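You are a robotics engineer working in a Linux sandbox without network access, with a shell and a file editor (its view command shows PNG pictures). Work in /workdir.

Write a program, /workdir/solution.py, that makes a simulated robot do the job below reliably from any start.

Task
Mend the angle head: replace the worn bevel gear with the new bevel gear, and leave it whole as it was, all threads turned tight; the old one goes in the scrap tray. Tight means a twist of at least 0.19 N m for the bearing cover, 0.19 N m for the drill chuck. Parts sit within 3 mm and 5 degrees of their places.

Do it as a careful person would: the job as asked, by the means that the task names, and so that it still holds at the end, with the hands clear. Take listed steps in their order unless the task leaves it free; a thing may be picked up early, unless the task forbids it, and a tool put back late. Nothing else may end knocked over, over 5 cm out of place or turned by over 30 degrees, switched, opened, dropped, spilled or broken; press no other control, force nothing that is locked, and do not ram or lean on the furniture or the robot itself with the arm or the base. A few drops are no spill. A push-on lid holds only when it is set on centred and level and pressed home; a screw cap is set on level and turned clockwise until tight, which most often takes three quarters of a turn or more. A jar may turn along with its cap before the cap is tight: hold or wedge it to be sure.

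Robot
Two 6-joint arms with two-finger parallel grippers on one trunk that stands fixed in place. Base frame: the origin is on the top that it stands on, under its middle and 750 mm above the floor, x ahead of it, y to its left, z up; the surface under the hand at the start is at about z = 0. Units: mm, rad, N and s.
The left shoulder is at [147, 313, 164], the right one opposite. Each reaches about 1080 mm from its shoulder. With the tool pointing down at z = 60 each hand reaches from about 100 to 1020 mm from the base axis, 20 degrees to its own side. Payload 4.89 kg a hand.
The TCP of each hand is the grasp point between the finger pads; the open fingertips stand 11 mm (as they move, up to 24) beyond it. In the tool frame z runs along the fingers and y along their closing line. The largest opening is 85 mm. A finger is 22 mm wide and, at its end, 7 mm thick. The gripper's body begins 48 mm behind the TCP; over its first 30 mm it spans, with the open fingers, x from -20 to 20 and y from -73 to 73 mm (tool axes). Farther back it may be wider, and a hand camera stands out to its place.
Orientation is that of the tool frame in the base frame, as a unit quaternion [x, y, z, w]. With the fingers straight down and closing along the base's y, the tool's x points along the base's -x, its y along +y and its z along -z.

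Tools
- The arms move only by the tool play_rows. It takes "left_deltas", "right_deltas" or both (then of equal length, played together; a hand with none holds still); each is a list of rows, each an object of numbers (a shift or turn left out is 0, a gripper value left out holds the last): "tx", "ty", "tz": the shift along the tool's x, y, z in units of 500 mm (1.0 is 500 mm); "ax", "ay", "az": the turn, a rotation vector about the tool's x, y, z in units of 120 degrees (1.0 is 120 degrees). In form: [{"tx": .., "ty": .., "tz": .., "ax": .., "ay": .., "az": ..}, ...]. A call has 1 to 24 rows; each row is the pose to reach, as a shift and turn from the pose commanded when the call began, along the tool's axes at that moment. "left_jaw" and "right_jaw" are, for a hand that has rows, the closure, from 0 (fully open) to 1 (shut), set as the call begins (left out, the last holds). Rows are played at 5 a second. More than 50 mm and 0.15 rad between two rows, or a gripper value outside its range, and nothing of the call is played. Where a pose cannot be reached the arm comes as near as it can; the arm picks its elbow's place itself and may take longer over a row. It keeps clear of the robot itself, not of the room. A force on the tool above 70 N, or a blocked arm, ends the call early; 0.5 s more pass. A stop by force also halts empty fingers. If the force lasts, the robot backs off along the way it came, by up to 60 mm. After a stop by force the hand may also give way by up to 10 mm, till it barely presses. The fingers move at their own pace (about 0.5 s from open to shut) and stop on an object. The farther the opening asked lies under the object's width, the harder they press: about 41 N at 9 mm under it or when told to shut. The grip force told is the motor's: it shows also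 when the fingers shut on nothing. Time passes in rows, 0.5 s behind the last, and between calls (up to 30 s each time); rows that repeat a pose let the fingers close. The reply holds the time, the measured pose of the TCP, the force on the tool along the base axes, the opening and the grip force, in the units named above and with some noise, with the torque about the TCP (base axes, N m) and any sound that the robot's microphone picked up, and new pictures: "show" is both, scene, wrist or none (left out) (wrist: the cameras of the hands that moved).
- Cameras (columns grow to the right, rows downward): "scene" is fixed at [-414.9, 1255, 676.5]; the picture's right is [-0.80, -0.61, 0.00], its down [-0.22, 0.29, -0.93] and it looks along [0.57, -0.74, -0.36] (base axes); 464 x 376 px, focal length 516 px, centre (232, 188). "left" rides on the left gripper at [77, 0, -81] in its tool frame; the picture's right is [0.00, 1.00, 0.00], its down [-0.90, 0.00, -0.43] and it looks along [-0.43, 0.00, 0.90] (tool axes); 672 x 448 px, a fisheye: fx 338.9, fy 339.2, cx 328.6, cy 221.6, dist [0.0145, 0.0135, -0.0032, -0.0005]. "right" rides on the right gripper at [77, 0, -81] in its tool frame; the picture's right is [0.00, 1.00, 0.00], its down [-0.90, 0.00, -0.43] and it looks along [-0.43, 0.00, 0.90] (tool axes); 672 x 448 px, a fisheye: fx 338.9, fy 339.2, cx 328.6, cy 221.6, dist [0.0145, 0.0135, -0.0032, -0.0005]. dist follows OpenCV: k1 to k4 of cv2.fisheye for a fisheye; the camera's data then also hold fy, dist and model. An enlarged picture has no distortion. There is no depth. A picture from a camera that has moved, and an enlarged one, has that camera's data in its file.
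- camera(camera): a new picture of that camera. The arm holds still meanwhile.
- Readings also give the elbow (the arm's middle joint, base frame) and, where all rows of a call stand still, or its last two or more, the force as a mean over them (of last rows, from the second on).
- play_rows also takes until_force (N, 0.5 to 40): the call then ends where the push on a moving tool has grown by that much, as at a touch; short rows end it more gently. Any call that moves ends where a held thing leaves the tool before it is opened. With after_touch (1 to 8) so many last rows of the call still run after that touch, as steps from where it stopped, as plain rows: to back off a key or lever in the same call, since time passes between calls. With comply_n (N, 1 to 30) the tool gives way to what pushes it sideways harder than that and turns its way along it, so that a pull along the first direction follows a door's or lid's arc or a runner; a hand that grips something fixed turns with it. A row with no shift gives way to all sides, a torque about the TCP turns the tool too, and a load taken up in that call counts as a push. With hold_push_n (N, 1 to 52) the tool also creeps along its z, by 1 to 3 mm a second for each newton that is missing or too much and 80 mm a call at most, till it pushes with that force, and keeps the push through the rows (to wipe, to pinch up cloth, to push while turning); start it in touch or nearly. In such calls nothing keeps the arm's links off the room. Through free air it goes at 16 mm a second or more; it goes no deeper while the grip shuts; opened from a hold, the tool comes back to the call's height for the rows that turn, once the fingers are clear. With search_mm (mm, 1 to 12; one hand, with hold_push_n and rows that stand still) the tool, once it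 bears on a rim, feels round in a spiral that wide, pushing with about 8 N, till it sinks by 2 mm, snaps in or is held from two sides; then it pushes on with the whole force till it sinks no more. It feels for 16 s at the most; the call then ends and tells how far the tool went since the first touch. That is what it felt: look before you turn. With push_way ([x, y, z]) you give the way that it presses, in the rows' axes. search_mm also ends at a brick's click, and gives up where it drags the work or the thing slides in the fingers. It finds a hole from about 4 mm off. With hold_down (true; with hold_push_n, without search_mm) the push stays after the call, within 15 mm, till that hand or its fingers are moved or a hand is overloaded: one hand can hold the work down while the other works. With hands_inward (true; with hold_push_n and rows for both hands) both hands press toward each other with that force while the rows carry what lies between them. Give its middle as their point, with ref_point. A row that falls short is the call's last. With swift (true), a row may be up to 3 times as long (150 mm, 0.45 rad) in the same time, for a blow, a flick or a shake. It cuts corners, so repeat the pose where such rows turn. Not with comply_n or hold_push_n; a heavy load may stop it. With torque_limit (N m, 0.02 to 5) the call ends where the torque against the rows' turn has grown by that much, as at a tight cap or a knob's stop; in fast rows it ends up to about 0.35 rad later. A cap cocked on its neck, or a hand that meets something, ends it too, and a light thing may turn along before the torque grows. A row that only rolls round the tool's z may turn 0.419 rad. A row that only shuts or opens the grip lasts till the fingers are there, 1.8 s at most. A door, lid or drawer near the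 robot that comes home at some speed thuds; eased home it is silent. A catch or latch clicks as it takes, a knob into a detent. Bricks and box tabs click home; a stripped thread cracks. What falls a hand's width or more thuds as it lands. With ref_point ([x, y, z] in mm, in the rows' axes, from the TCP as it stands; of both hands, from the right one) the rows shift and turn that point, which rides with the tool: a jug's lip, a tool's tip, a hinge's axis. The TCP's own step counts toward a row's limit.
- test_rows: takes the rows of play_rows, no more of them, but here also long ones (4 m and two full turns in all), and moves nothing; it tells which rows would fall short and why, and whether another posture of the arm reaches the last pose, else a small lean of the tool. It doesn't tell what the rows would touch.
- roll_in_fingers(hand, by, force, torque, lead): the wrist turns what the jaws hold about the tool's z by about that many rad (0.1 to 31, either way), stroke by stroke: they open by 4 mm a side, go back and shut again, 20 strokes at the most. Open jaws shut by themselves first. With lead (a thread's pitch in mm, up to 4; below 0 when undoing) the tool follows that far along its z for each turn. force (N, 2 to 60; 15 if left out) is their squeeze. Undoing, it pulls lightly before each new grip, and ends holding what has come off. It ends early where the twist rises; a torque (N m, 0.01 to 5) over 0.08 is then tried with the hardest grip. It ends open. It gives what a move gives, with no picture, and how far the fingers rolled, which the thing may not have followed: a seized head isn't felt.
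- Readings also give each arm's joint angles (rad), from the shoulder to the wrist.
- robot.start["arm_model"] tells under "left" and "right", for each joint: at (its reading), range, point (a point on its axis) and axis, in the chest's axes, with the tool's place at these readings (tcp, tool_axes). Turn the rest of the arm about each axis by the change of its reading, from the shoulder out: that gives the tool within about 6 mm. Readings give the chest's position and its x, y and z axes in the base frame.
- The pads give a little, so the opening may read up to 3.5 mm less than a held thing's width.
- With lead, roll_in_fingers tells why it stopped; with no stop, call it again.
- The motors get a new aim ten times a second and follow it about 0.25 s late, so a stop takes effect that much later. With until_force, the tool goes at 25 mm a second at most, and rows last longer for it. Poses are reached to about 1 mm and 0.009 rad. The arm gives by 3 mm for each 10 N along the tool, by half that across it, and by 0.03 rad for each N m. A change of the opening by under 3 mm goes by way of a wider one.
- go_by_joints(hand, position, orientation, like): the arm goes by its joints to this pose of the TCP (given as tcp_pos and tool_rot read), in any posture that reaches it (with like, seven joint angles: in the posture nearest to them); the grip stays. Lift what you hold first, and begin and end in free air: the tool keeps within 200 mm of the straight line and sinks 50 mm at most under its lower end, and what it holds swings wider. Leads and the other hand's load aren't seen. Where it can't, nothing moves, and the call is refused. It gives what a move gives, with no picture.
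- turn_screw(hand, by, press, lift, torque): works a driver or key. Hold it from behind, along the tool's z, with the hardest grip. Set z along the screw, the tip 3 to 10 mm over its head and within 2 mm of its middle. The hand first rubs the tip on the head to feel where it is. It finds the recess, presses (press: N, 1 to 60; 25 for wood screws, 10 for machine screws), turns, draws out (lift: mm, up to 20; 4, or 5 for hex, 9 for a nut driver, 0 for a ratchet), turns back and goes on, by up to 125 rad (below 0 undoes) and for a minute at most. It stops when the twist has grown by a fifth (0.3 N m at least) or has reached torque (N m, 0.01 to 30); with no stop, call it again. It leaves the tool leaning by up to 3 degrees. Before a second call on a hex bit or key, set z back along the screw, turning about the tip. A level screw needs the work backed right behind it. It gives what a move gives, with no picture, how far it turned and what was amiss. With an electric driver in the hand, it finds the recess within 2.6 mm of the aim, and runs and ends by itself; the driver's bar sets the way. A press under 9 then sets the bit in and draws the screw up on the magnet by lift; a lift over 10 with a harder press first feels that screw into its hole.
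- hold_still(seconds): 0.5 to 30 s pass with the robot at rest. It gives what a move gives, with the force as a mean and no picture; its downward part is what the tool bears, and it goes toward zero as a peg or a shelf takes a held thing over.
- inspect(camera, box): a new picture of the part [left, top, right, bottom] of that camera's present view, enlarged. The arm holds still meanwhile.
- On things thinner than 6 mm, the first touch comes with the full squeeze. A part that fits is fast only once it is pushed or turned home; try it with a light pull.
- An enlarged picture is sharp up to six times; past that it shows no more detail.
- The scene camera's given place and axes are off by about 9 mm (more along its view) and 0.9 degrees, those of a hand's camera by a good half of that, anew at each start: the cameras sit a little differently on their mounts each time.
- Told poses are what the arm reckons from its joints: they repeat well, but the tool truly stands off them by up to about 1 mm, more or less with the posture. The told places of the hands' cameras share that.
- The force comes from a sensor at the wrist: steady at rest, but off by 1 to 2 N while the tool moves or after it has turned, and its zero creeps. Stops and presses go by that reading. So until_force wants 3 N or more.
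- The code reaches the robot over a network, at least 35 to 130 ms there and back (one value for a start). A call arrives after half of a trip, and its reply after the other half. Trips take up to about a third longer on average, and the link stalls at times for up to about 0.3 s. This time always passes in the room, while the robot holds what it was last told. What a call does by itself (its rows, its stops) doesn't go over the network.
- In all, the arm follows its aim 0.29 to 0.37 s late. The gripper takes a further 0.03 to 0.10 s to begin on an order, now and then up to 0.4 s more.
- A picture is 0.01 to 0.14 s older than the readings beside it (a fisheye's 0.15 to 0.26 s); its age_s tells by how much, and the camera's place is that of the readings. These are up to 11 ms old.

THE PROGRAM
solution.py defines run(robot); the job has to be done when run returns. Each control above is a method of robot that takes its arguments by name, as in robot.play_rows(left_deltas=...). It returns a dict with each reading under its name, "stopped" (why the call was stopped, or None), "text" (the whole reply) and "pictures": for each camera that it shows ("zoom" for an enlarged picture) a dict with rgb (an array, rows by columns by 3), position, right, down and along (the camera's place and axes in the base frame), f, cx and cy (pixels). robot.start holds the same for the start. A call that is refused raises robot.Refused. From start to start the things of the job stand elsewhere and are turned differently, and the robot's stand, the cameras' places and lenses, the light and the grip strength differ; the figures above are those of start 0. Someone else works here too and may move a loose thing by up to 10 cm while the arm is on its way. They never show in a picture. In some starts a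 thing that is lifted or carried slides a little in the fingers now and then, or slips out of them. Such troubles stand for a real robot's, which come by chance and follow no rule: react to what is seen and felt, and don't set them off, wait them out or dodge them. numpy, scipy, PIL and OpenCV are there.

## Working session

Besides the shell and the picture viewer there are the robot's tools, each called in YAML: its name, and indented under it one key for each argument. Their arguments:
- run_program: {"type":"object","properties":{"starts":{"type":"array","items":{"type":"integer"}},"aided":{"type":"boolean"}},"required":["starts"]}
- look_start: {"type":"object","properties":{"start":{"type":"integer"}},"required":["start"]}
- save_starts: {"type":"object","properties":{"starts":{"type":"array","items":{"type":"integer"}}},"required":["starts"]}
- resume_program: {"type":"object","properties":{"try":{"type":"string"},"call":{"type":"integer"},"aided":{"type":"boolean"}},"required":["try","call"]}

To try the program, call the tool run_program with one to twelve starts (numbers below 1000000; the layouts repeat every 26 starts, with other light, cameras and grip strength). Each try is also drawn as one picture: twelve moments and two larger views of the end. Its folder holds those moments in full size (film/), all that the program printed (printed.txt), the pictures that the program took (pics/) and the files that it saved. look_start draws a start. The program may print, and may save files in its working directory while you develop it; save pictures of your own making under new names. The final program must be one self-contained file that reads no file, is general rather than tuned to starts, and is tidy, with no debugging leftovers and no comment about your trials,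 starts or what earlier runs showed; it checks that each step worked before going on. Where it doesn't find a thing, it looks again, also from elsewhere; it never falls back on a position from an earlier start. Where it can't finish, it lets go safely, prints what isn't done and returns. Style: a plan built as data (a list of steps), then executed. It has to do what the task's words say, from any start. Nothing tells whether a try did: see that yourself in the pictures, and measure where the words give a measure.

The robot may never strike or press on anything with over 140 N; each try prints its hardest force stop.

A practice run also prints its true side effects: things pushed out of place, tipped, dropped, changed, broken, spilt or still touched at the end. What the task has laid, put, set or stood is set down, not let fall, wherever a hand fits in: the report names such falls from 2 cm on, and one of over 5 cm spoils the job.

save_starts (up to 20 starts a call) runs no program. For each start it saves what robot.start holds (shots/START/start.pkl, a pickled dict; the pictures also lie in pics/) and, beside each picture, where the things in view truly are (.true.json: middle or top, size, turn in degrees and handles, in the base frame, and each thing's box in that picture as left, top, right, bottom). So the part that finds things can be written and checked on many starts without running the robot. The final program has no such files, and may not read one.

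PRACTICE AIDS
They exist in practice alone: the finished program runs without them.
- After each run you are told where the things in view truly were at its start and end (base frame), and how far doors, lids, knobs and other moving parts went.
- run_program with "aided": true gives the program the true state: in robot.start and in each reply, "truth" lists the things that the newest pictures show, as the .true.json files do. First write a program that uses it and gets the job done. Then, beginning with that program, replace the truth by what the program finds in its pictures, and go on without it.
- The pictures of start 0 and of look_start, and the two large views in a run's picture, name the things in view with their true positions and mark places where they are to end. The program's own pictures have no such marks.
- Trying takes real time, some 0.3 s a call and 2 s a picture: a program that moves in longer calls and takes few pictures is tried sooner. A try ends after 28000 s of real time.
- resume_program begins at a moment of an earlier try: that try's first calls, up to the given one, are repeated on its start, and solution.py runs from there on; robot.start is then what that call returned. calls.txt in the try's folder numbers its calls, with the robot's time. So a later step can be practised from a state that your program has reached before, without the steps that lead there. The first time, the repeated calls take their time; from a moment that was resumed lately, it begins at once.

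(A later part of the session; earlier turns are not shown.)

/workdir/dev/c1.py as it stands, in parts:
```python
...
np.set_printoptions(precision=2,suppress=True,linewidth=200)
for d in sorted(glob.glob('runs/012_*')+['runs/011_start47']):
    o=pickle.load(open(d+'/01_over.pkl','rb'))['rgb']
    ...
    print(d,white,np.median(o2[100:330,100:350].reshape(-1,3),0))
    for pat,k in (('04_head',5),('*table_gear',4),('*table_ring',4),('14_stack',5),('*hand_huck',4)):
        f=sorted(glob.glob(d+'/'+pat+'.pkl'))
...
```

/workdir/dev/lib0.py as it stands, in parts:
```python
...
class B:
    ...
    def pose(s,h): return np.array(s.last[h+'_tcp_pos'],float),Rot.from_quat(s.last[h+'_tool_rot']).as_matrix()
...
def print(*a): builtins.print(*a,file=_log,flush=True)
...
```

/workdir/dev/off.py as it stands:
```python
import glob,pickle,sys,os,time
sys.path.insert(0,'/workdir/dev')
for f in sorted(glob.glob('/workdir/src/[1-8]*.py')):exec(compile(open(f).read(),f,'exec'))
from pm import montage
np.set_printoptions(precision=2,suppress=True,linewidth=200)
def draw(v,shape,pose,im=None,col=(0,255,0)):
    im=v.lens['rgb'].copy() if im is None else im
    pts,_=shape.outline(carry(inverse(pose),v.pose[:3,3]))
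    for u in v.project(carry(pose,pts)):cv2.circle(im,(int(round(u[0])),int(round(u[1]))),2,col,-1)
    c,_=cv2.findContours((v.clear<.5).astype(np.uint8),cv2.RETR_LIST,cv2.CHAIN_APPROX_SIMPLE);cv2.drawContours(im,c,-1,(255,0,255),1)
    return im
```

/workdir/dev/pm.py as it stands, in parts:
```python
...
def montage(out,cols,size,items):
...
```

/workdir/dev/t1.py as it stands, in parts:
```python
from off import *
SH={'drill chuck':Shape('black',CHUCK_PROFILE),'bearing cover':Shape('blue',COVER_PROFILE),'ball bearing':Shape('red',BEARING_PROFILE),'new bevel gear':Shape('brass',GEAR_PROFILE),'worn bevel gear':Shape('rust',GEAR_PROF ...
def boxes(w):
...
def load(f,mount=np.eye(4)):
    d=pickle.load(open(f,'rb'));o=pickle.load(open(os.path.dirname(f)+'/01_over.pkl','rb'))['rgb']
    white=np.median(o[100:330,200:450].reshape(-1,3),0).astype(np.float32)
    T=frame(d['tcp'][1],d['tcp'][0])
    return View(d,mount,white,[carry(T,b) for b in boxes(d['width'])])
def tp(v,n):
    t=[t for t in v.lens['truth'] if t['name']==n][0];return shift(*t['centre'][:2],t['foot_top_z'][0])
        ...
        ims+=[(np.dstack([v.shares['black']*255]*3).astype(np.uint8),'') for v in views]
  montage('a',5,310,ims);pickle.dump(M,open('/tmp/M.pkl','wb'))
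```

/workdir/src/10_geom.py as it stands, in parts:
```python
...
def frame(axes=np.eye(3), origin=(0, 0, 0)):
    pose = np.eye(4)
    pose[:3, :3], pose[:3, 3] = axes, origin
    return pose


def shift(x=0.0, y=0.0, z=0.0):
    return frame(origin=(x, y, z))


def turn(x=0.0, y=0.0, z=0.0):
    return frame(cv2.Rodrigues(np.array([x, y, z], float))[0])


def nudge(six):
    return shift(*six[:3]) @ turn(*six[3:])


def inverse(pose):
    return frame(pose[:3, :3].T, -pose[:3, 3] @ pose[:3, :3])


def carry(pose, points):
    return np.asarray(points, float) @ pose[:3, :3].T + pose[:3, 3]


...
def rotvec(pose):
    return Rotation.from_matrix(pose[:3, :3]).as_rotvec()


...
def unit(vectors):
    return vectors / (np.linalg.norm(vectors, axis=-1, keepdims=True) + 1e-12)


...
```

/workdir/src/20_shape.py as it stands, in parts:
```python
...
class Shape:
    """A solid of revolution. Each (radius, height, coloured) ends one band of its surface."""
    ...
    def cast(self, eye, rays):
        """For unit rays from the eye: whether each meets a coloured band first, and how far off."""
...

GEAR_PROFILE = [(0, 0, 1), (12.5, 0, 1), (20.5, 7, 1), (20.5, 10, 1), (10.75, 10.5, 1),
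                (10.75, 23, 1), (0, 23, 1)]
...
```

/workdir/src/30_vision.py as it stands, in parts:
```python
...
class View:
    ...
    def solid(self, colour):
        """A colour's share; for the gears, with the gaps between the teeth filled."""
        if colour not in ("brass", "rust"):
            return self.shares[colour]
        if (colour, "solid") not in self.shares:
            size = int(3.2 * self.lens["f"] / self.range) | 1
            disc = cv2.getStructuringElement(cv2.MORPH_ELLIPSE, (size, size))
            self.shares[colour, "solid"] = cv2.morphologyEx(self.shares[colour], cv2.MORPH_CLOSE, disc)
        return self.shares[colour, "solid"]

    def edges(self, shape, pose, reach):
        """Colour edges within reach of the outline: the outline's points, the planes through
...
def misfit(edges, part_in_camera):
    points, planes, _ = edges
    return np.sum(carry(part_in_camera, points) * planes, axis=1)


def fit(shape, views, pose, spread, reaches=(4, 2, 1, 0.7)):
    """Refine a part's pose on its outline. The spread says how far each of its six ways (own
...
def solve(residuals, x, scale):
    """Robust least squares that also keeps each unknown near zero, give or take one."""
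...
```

View /workdir/view/a.png

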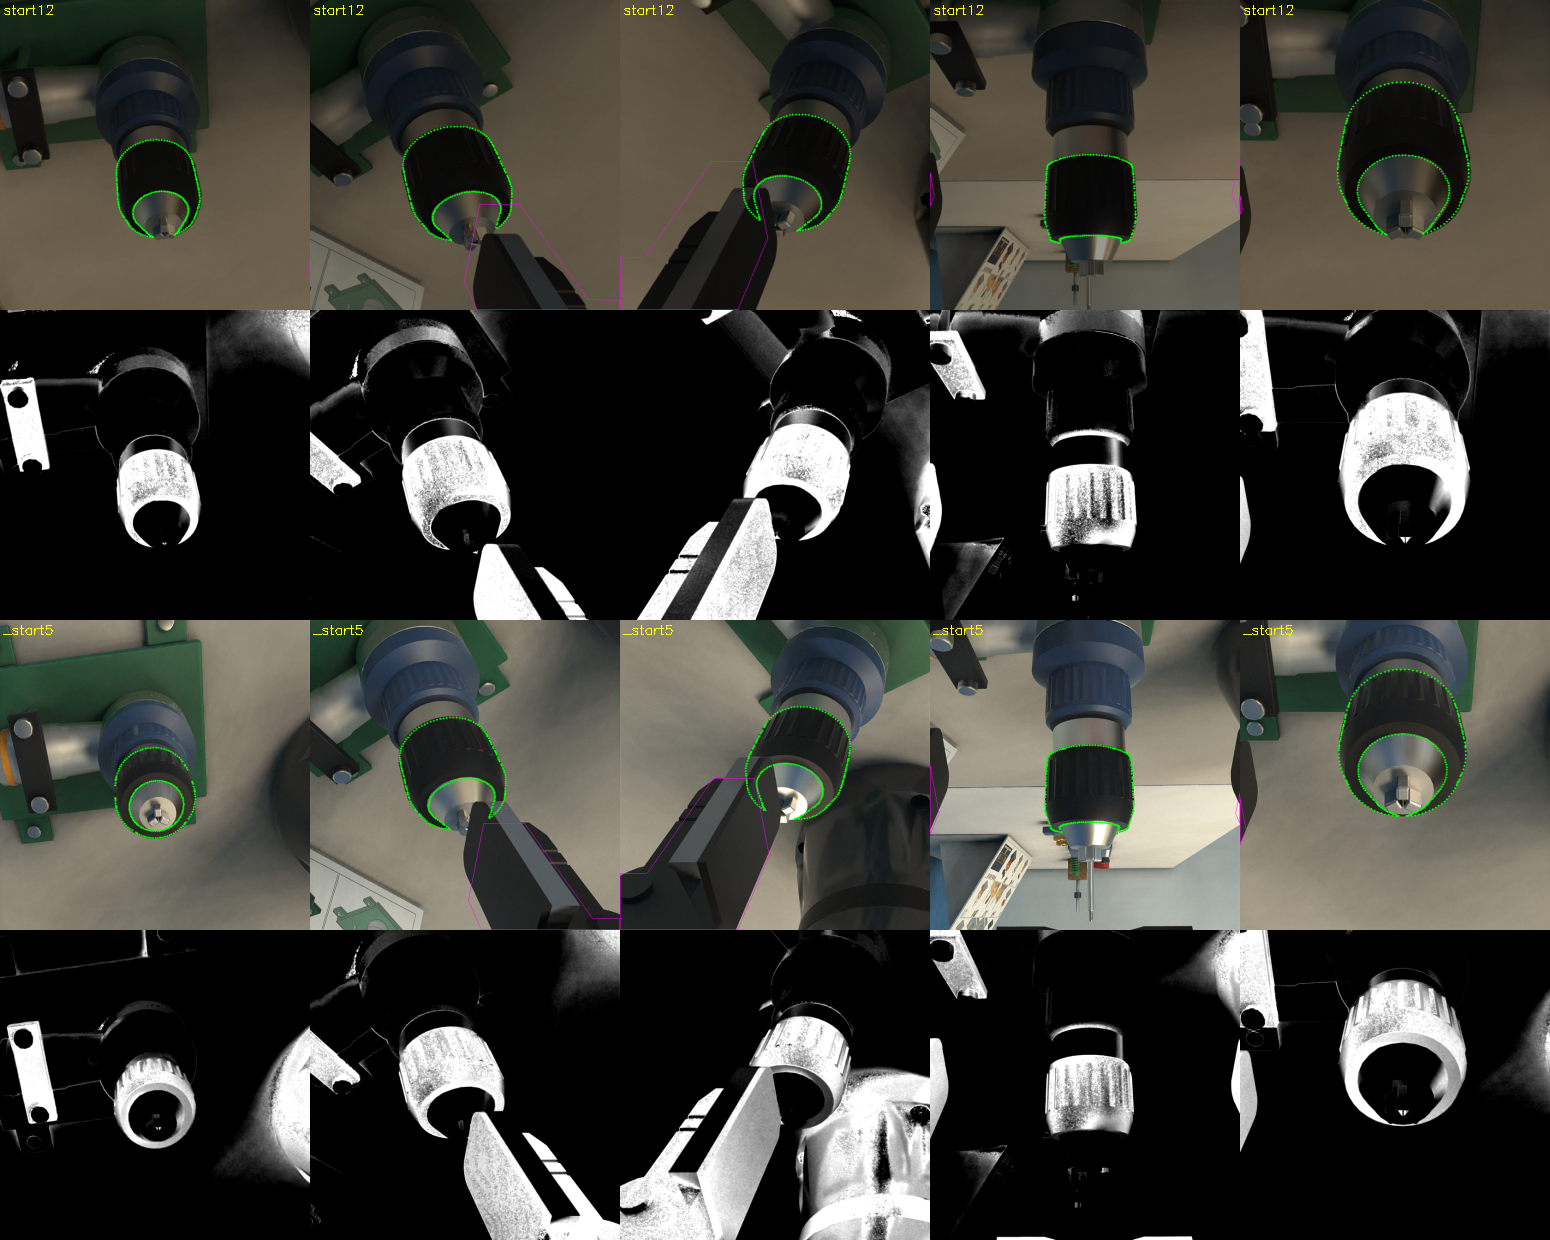

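```bash
cd /workdir; cat > dev/t2.py <<'E'
from t1 import *
PR={'drill chuck':CHUCK_PROFILE,'bearing cover':COVER_PROFILE,'ball bearing':BEARING_PROFILE,'new bevel gear':GEAR_PROFILE,'worn bevel gear':GEAR_PROFILE}
PR={k:np.array(v,float) for k,v in PR.items()};P0={k:v.copy() for k,v in PR.items()}
names=list(PR);Z={'drill chuck':89,'bearing cover':45.4,'ball bearing':69,'new bevel gear':46,'worn bevel gear':46}
obs=[];runs=sorted(glob.glob('runs/012_*'));X={}
for d in runs:
    X[d]=np.zeros(9)
    for f in sorted(glob.glob(d+'/*.pkl')):
        b=os.path.basename(f)[:-4];ns=[]
        if d.endswith('t2') and int(b[:2])>11 or d.endswith('t9') and int(b[:2])>21:continue
        if 'head' in b:ns=names[:2]
        if b=='10_stack':ns=[names[1]]
        if b=='12_stack':ns=[names[2]]
        if b=='14_stack':ns=[names[4]]
        if b=='21_stack':ns=[names[3]]
        if 'table' in b:ns=[n for n in names[:4] if n[-4:]==b[-4:]]
        if ns:v=load(f)
        for n in ns:
            p=tp(v,n)
            if 'table' not in b:p[2,3]=Z[n]
            obs.append([d,b,v,n,p])
keys=sorted({(o[0],o[1]) for o in obs});W={k:np.zeros(3) for k in keys}
SP=np.array([4,4,4,.01,.01,.01,.6,.6,.4])
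from scipy.sparse import lil_matrix
for it,reach in enumerate((12,8,4,2,1.5,1,1,1,.8,.8)):
    J=[];Rr=[];off={};n=0
    for d in runs:off[d]=n;n+=9
    for k in keys:off[k]=n;n+=3
    for k in names:off[k]=n;n+=2*len(PR[k])
    stats={}
    for d,b,v,nm,p in obs:
        sh=Shape(SH[nm].colour,PR[nm]);x=X[d];v.pose=v.told@nudge(x[:6]);pose=shift(*(x[6:]+W[d,b]))@p
        e=v.edges(sh,pose,reach)
        if nm==names[1] and 'head' in b:
            eye=carry(inverse(pose@shift(z=43.6)),v.pose[:3,3]);k=~np.isfinite(SH[names[0]].cast(eye,unit(e[0]-[0,0,43.6]-eye))[1]);e=(e[0][k],e[1][k],0)
        f=lambda x,w:misfit(e,inverse(v.told@nudge(x[:6]))@shift(*(x[6:]+w))@p)
        r=f(x,W[d,b]);j=np.zeros((len(r),n))
        for i in range(9):j[:,off[d]+i]=(f(x+np.eye(9)[i]*1e-5,W[d,b])-r)/1e-5
        j[:,off[d,b]:off[d,b]+3]=j[:,off[d]+6:off[d]+9]
        N=e[1]@(inverse(v.pose)@pose)[:3,:3];rr=np.hypot(e[0][:,0],e[0][:,1]);q=np.c_[rr,e[0][:,2]]
        A=PR[nm][:-1,:2];D=np.diff(PR[nm][:,:2],axis=0);t=np.clip(((q[:,None]-A)*D).sum(-1)/(D*D).sum(-1),0,1);bi=np.linalg.norm(A+t[...,None]*D-q[:,None],axis=-1).argmin(1);t=t[np.arange(len(q)),bi]
        g=np.c_[(N[:,:2]*e[0][:,:2]).sum(1)/(rr+1e-9),N[:,2]]
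        if it>3:
          for c in(0,1):
            j[np.arange(len(q)),off[nm]+2*bi+c]+=g[:,c]*(1-t);j[np.arange(len(q)),off[nm]+2*bi+2+c]+=g[:,c]*t
        w=1/np.sqrt(1+(r/(reach/4))**2)*(it>1 or nm==names[0]);J.append(j*w[:,None]);Rr.append(r*w);stats.setdefault(nm,[]).append(np.median(abs(r)))
    sig=np.zeros(n);cur=np.zeros(n)
    for d in runs:sig[off[d]:off[d]+9]=SP;cur[off[d]:off[d]+9]=X[d]
    for k in keys:sig[off[k]:off[k]+3]=.7 if 'table' in k[1] else .25;cur[off[k]:off[k]+3]=W[k]
    for k in names:m=2*len(PR[k]);sig[off[k]:off[k]+m]=.3;cur[off[k]:off[k]+m]=(PR[k]-P0[k])[:,:2].ravel()
    J=np.vstack(J);Rr=np.concatenate(Rr)
    dx=-np.linalg.solve(J.T@J+np.diag(.6/sig**2),J.T@Rr+.6*cur/sig**2)
    for d in runs:X[d]+=dx[off[d]:off[d]+9]
    for k in keys:W[k]+=dx[off[k]:off[k]+3]
    for k in names:PR[k][:,:2]+=dx[off[k]:off[k]+2*len(PR[k])].reshape(-1,2)
    print(reach,{k:round(float(np.mean(v)),3) for k,v in stats.items()})
for d in runs:print(d,X[d][:3],np.degrees(X[d][3:6]),X[d][6:],*[W[k] for k in keys if k[0]==d and 'head' in k[1]])
for k in names:print(k,PR[k][:,:2].round(2).tolist())
pickle.dump((X,PR),open('/tmp/M.pkl','wb'))
ims=[]
for d,b,v,nm,p in obs:
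    if d.endswith('t21') and (b[:2] not in('04','06') ):ims.append((draw(v,Shape('',PR[nm]),shift(*(X[d][6:]+W[d,b]))@p),b))
montage('a',5,310,ims)
E
python3 dev/t2.py
```

```text
12 {'drill chuck': 2.537, 'bearing cover': 2.369, 'ball bearing': 3.666, 'worn bevel gear': 2.866, 'new bevel gear': 2.733}
8 {'drill chuck': 0.602, 'bearing cover': 0.746, 'ball bearing': 1.133, 'worn bevel gear': 0.933, 'new bevel gear': 0.833}
4 {'drill chuck': 0.314, 'bearing cover': 0.609, 'ball bearing': 0.792, 'worn bevel gear': 0.7, 'new bevel gear': 0.55}
2 {'drill chuck': 0.303, 'bearing cover': 0.307, 'ball bearing': 0.15, 'worn bevel gear': 0.5, 'new bevel gear': 0.383}
1.5 {'drill chuck': 0.291, 'bearing cover': 0.253, 'ball bearing': 0.1, 'worn bevel gear': 0.333, 'new bevel gear': 0.35}
1 {'drill chuck': 0.103, 'bearing cover': 0.109, 'ball bearing': 0.05, 'worn bevel gear': 0.267, 'new bevel gear': 0.3}
1 {'drill chuck': 0.097, 'bearing cover': 0.108, 'ball bearing': 0.033, 'worn bevel gear': 0.267, 'new bevel gear': 0.283}
1 {'drill chuck': 0.091, 'bearing cover': 0.105, 'ball bearing': 0.033, 'worn bevel gear': 0.3, 'new bevel gear': 0.25}
0.8 {'drill chuck': 0.086, 'bearing cover': 0.092, 'ball bearing': 0.033, 'worn bevel gear': 0.267, 'new bevel gear': 0.217}
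0.8 {'drill chuck': 0.089, 'bearing cover': 0.097, 'ball bearing': 0.033, 'worn bevel gear': 0.267, 'new bevel gear': 0.217}
runs/012_start12 [-2.48 -3.3  -5.35] [ 0.41  0.04 -0.25] [ 0.46  0.11 -0.47] [-0.12  0.1   0.09] [ 0.3  -0.18 -0.14] [ 0.06 -0.1  -0.08] [ 0.19 -0.2  -0.4 ] [0.09 0.29 0.27]
runs/012_start2 [-1.71  1.12  5.74] [ 0.18 -0.14  0.2 ] [-0.14  0.36  0.25] [-0.18  0.06  0.03] [0.09 0.17 0.22] [0.03 0.21 0.12] [-0.08  0.02  0.01] [-0.12 -0.15 -0.16]
runs/012_start20 [ 0.42  2.12 -9.82] [ 0.17  0.31 -0.39] [-0.24  0.24 -0.54] [0.08 0.15 0.03] [ 0.1  -0.05  0.04] [-0.17 -0.05  0.1 ] [ 0.12 -0.18 -0.63] [-0.17  0.17  0.25]
runs/012_start21 [  0.57  -2.8  -14.14] [ 0.39 -0.46  0.7 ] [-0.26  0.77 -0.3 ] [-0.19 -0.12 -0.06] [ 0.13 -0.11 -0.02] [0.01 0.   0.04] [-0.09 -0.01 -0.31] [-0.06 -0.22 -0.08]
runs/012_start5 [-1.59  5.58 -9.31] [-0.24  0.18  0.08] [ 0.37  0.25 -0.48] [-0.13 -0.03 -0.02] [ 0.06 -0.11 -0.04] [-0.02 -0.17 -0.06] [ 0.17 -0.1  -0.37] [-0.06  0.15  0.16]
runs/012_start9 [ 0.61 -0.56  1.06] [ 0.28 -0.18 -0.36] [-0.2   0.84 -0.27] [-0.19  0.12  0.11] [0.29 0.06 0.16] [-0.03  0.16  0.19] [ 0.14 -0.16 -0.59] [-0.14 -0.12 -0.  ]
drill chuck [[0.0, 0.0], [16.0, 0.0], [16.13, 12.68], [17.89, 13.33], [18.77, 17.18], [18.79, 32.72], [17.89, 35.46], [15.91, 42.25], [12.48, 42.1], [8.23, 50.18], [4.5, 50.0], [3.95, 54.65], [-0.0, 54.7]]
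bearing cover [[0.0, 0.0], [27.62, -0.57], [27.84, 12.56], [19.69, 19.48], [19.83, 39.09], [18.15, 41.08], [-0.0, 41.2]]
ball bearing [[0.0, 0.0], [7.5, 0.0], [12.3, 0.0], [15.0, 0.0], [15.0, 12.0], [12.37, 12.52], [7.79, 12.56], [0.0, 12.0]]
new bevel gear [[0.0, 0.0], [12.5, 0.0], [20.27, 7.11], [20.68, 9.79], [10.75, 10.5], [10.75, 23.0], [0.0, 23.0]]
worn bevel gear [[0.0, 0.0], [12.5, 0.0], [20.56, 7.02], [20.47, 9.91], [10.75, 10.5], [10.75, 23.0], [0.0, 23.0]]
```

View /workdir/view/a.png

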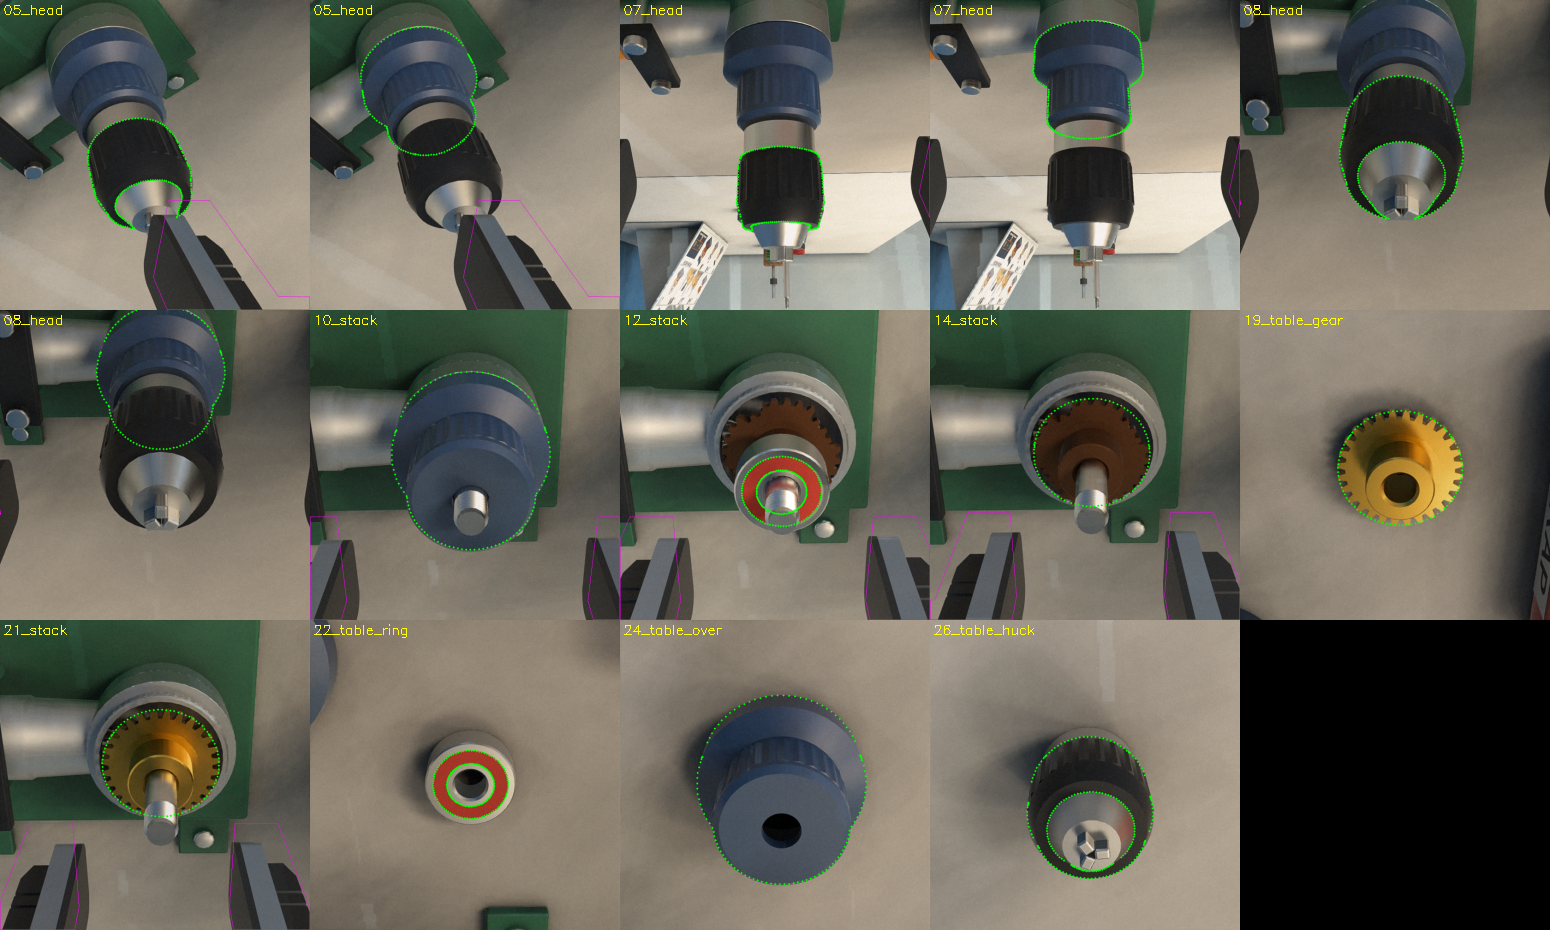

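```bash
cd /workdir; python3 - <<'E'
import re
s=open('src/20_shape.py').read()
i=s.index('GEAR_PROFILE =')
s=s[:i]+'''GEAR_PROFILE = [(0, 0, 1), (12.5, 0, 1), (20.4, 7, 1), (20.7, 10, 1), (10.75, 10.5, 1),
                (10.75, 23, 1), (0, 23, 1)]
CHUCK_PROFILE = [(0, 0, 0), (16, 0, 0), (16, 12.7, 0), (17.9, 13.3, 1), (18.8, 17.2, 1),
                 (18.8, 32.7, 1), (17.9, 35.5, 1), (15.9, 42.2, 1), (12.5, 42.2, 1),
                 (8.2, 50.2, 0), (4.5, 50.2, 0), (4, 54.7, 0), (0, 54.7, 0)]
COVER_PROFILE = [(0, 0, 1), (27.7, 0, 1), (27.85, 13, 1), (19.7, 19.9, 1), (19.85, 39.5, 1),
                 (18.15, 41.5, 1), (0, 41.5, 1)]
BEARING_PROFILE = [(0, 0, 0), (7.8, 0, 0), (12.4, 0, 1), (15, 0, 0), (15, 12, 0), (12.4, 12.3, 0),
                   (7.8, 12.3, 1), (0, 12, 0)]


'''
open('src/20_shape.py','w').write(s)
s=open('src/30_vision.py').read().replace('int(3.2 *','int(5 *');open('src/30_vision.py','w').write(s)
E
cat > dev/t3.py <<'E'
from t1 import *
X,_=pickle.load(open('/tmp/M.pkl','rb'));ims=[]
H={'drill chuck':37,'bearing cover':42.5,'ball bearing':26,'new bevel gear':36.5,'worn bevel gear':36.5}
for d in X:
    for f in sorted(glob.glob(d+'/*hand*.pkl')):
        b=os.path.basename(f)[:-4];v=load(f,nudge(X[d][:6]))
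        n=[n for n in H if n[-4:]==b[-4:]][-1 if int(b[:2])<17 else 0]
        T=frame(v.lens['tcp'][1],v.lens['tcp'][0]);p=T@shift(z=H[n])@turn(math.pi)
        t=[t for t in v.lens['truth'] if t['name']==n]
        if not t:continue
        t0=time.time();q,sc=fit(SH[n],[v],p,np.array([4,1,4,.01,.15,0]))
        e=inverse(p)@q;tr=carry(inverse(p),tp(v,n)[:3,3])
        print(d[-7:],b,e[:3,3],np.degrees(rotvec(e))[:2],'%.2f'%sc,'true',tr,t[0]['tilt'],'%.2fs'%(time.time()-t0))
        if d[-2:] in('21','t9','12'):ims.append((draw(v,SH[n],q),b))
montage('a',5,310,ims[:15])
E
python3 dev/t3.py
```

```text
start12 09_hand_huck [-0.03  0.2   0.12] [-0.13  0.4 ] 0.83 true [ 0.75 -0.15 -0.1 ] 0 0.02s
start12 11_hand_over [-0.33 -0.45 -1.11] [-0.1   2.05] 0.84 true [ 0.38 -0.75 -1.21] 0 0.01s
start12 13_hand_ring [ 0.11  0.02 -0.02] [-0.    0.31] 0.05 true [ -5.72  -0.42 -33.71] 0 0.02s
_start2 09_hand_huck [-0.6  -0.63  0.58] [-0.04  0.26] 0.77 true [-0.24 -0.75 -1.2 ] 0 0.02s
_start2 11_hand_over [-0.99 -0.78 -4.93] [-0.08  4.15] 0.68 true [-0.07 -0.53 -7.5 ] 0 0.02s
_start2 20_hand_gear [-4.96 -0.5  -0.43] [-0.01 -2.71] 1.00 true [-7.01 -0.82 -3.28] 0 0.05s
_start2 23_hand_ring [ 4.3  -0.   -1.34] [ 0.02 -9.45] 0.16 true [-3.39  0.21 20.4 ] 2 0.03s
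start21 09_hand_huck [-1.3  -0.03 -0.61] [-0.04  0.24] 0.85 true [-0.11  0.19 -1.3 ] 0 0.02s
start21 11_hand_over [-1.12  0.1  -1.04] [-0.06  1.38] 0.87 true [ 0.52  0.02 -0.9 ] 0 0.01s
start21 13_hand_ring [-0.99 -0.4  -0.49] [ 0.15 -0.29] 1.00 true [ 0.01  0.31 -0.3 ] 0 0.01s
start21 15_hand_gear [-0.53 -0.14  0.92] [ 0.02 -0.78] 0.81 true [-0.45  0.05  0.2 ] 0 0.04s
start21 20_hand_gear [ 0.08 -0.4   0.36] [ 0.01 -1.48] 1.00 true [ 0.05 -0.25  0.  ] 0 0.04s
start21 23_hand_ring [-1.2  -0.02 -0.09] [0.   0.31] 1.00 true [-0.04 -0.01  0.2 ] 0 0.02s
start21 25_hand_over [-1.73  0.39 -0.68] [0.04 2.43] 0.44 true [-0.67  0.53 -0.4 ] 1 0.02s
start21 27_hand_huck [-0.02  0.58  0.41] [ 0.02 -0.26] 0.76 true [-0.49 -0.69  0.3 ] 0 0.02s
_start5 09_hand_huck [-0.13  0.59  0.17] [-0.11  0.41] 0.82 true [ 0.36 -0.05 -0.4 ] 0 0.02s
_start5 11_hand_over [-0.42  0.52  0.26] [0.09 1.85] 0.69 true [-0.22 -0.1   0.1 ] 0 0.01s
_start5 13_hand_ring [0.27 0.63 0.88] [ 0.03 -0.08] 1.00 true [-0.1 -0.2  0.7] 0 0.02s
_start5 15_hand_gear [0.57 0.37 0.14] [-0.05 -1.86] 0.80 true [-0.15  0.35 -0.1 ] 0 0.05s
_start5 20_hand_gear [1.16 0.4  0.73] [-0.05 -2.06] 1.00 true [ 0.35 -0.15  0.6 ] 0 0.04s
_start5 23_hand_ring [-0.49  0.59  0.13] [0.08 0.18] 1.00 true [-0.13 -0.4  -0.1 ] 0 0.01s
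_start5 25_hand_over [-0.07 -0.64  0.23] [-0.06  1.53] 0.38 true [-0.62  0.26 -0.  ] 0 0.02s
_start5 27_hand_huck [ 0.14 -0.41  0.11] [-0.09  0.14] 0.58 true [-0.83 -0.43 -0.7 ] 0 0.02s
_start9 09_hand_huck [-0.41 -0.44 -0.21] [-0.07  0.4 ] 0.84 true [ 0.95 -0.46 -0.8 ] 0 0.02s
_start9 11_hand_over [-1.17 -0.29 -0.09] [-0.05  1.67] 0.72 true [-0.14  0.44 -1.5 ] 0 0.01s
_start9 13_hand_ring [-1.18  0.    0.96] [0.07 0.04] 1.00 true [0.27 0.5  0.3 ] 0 0.02s
_start9 15_hand_gear [ 0.05 -0.01  1.27] [-0.01 -0.53] 0.82 true [0.5 0.2 0.6] 0 0.05s
_start9 20_hand_gear [0.19 0.09 1.13] [ 0.01 -2.31] 0.98 true [-0.4 -0.  -0.1] 0 0.05s
```

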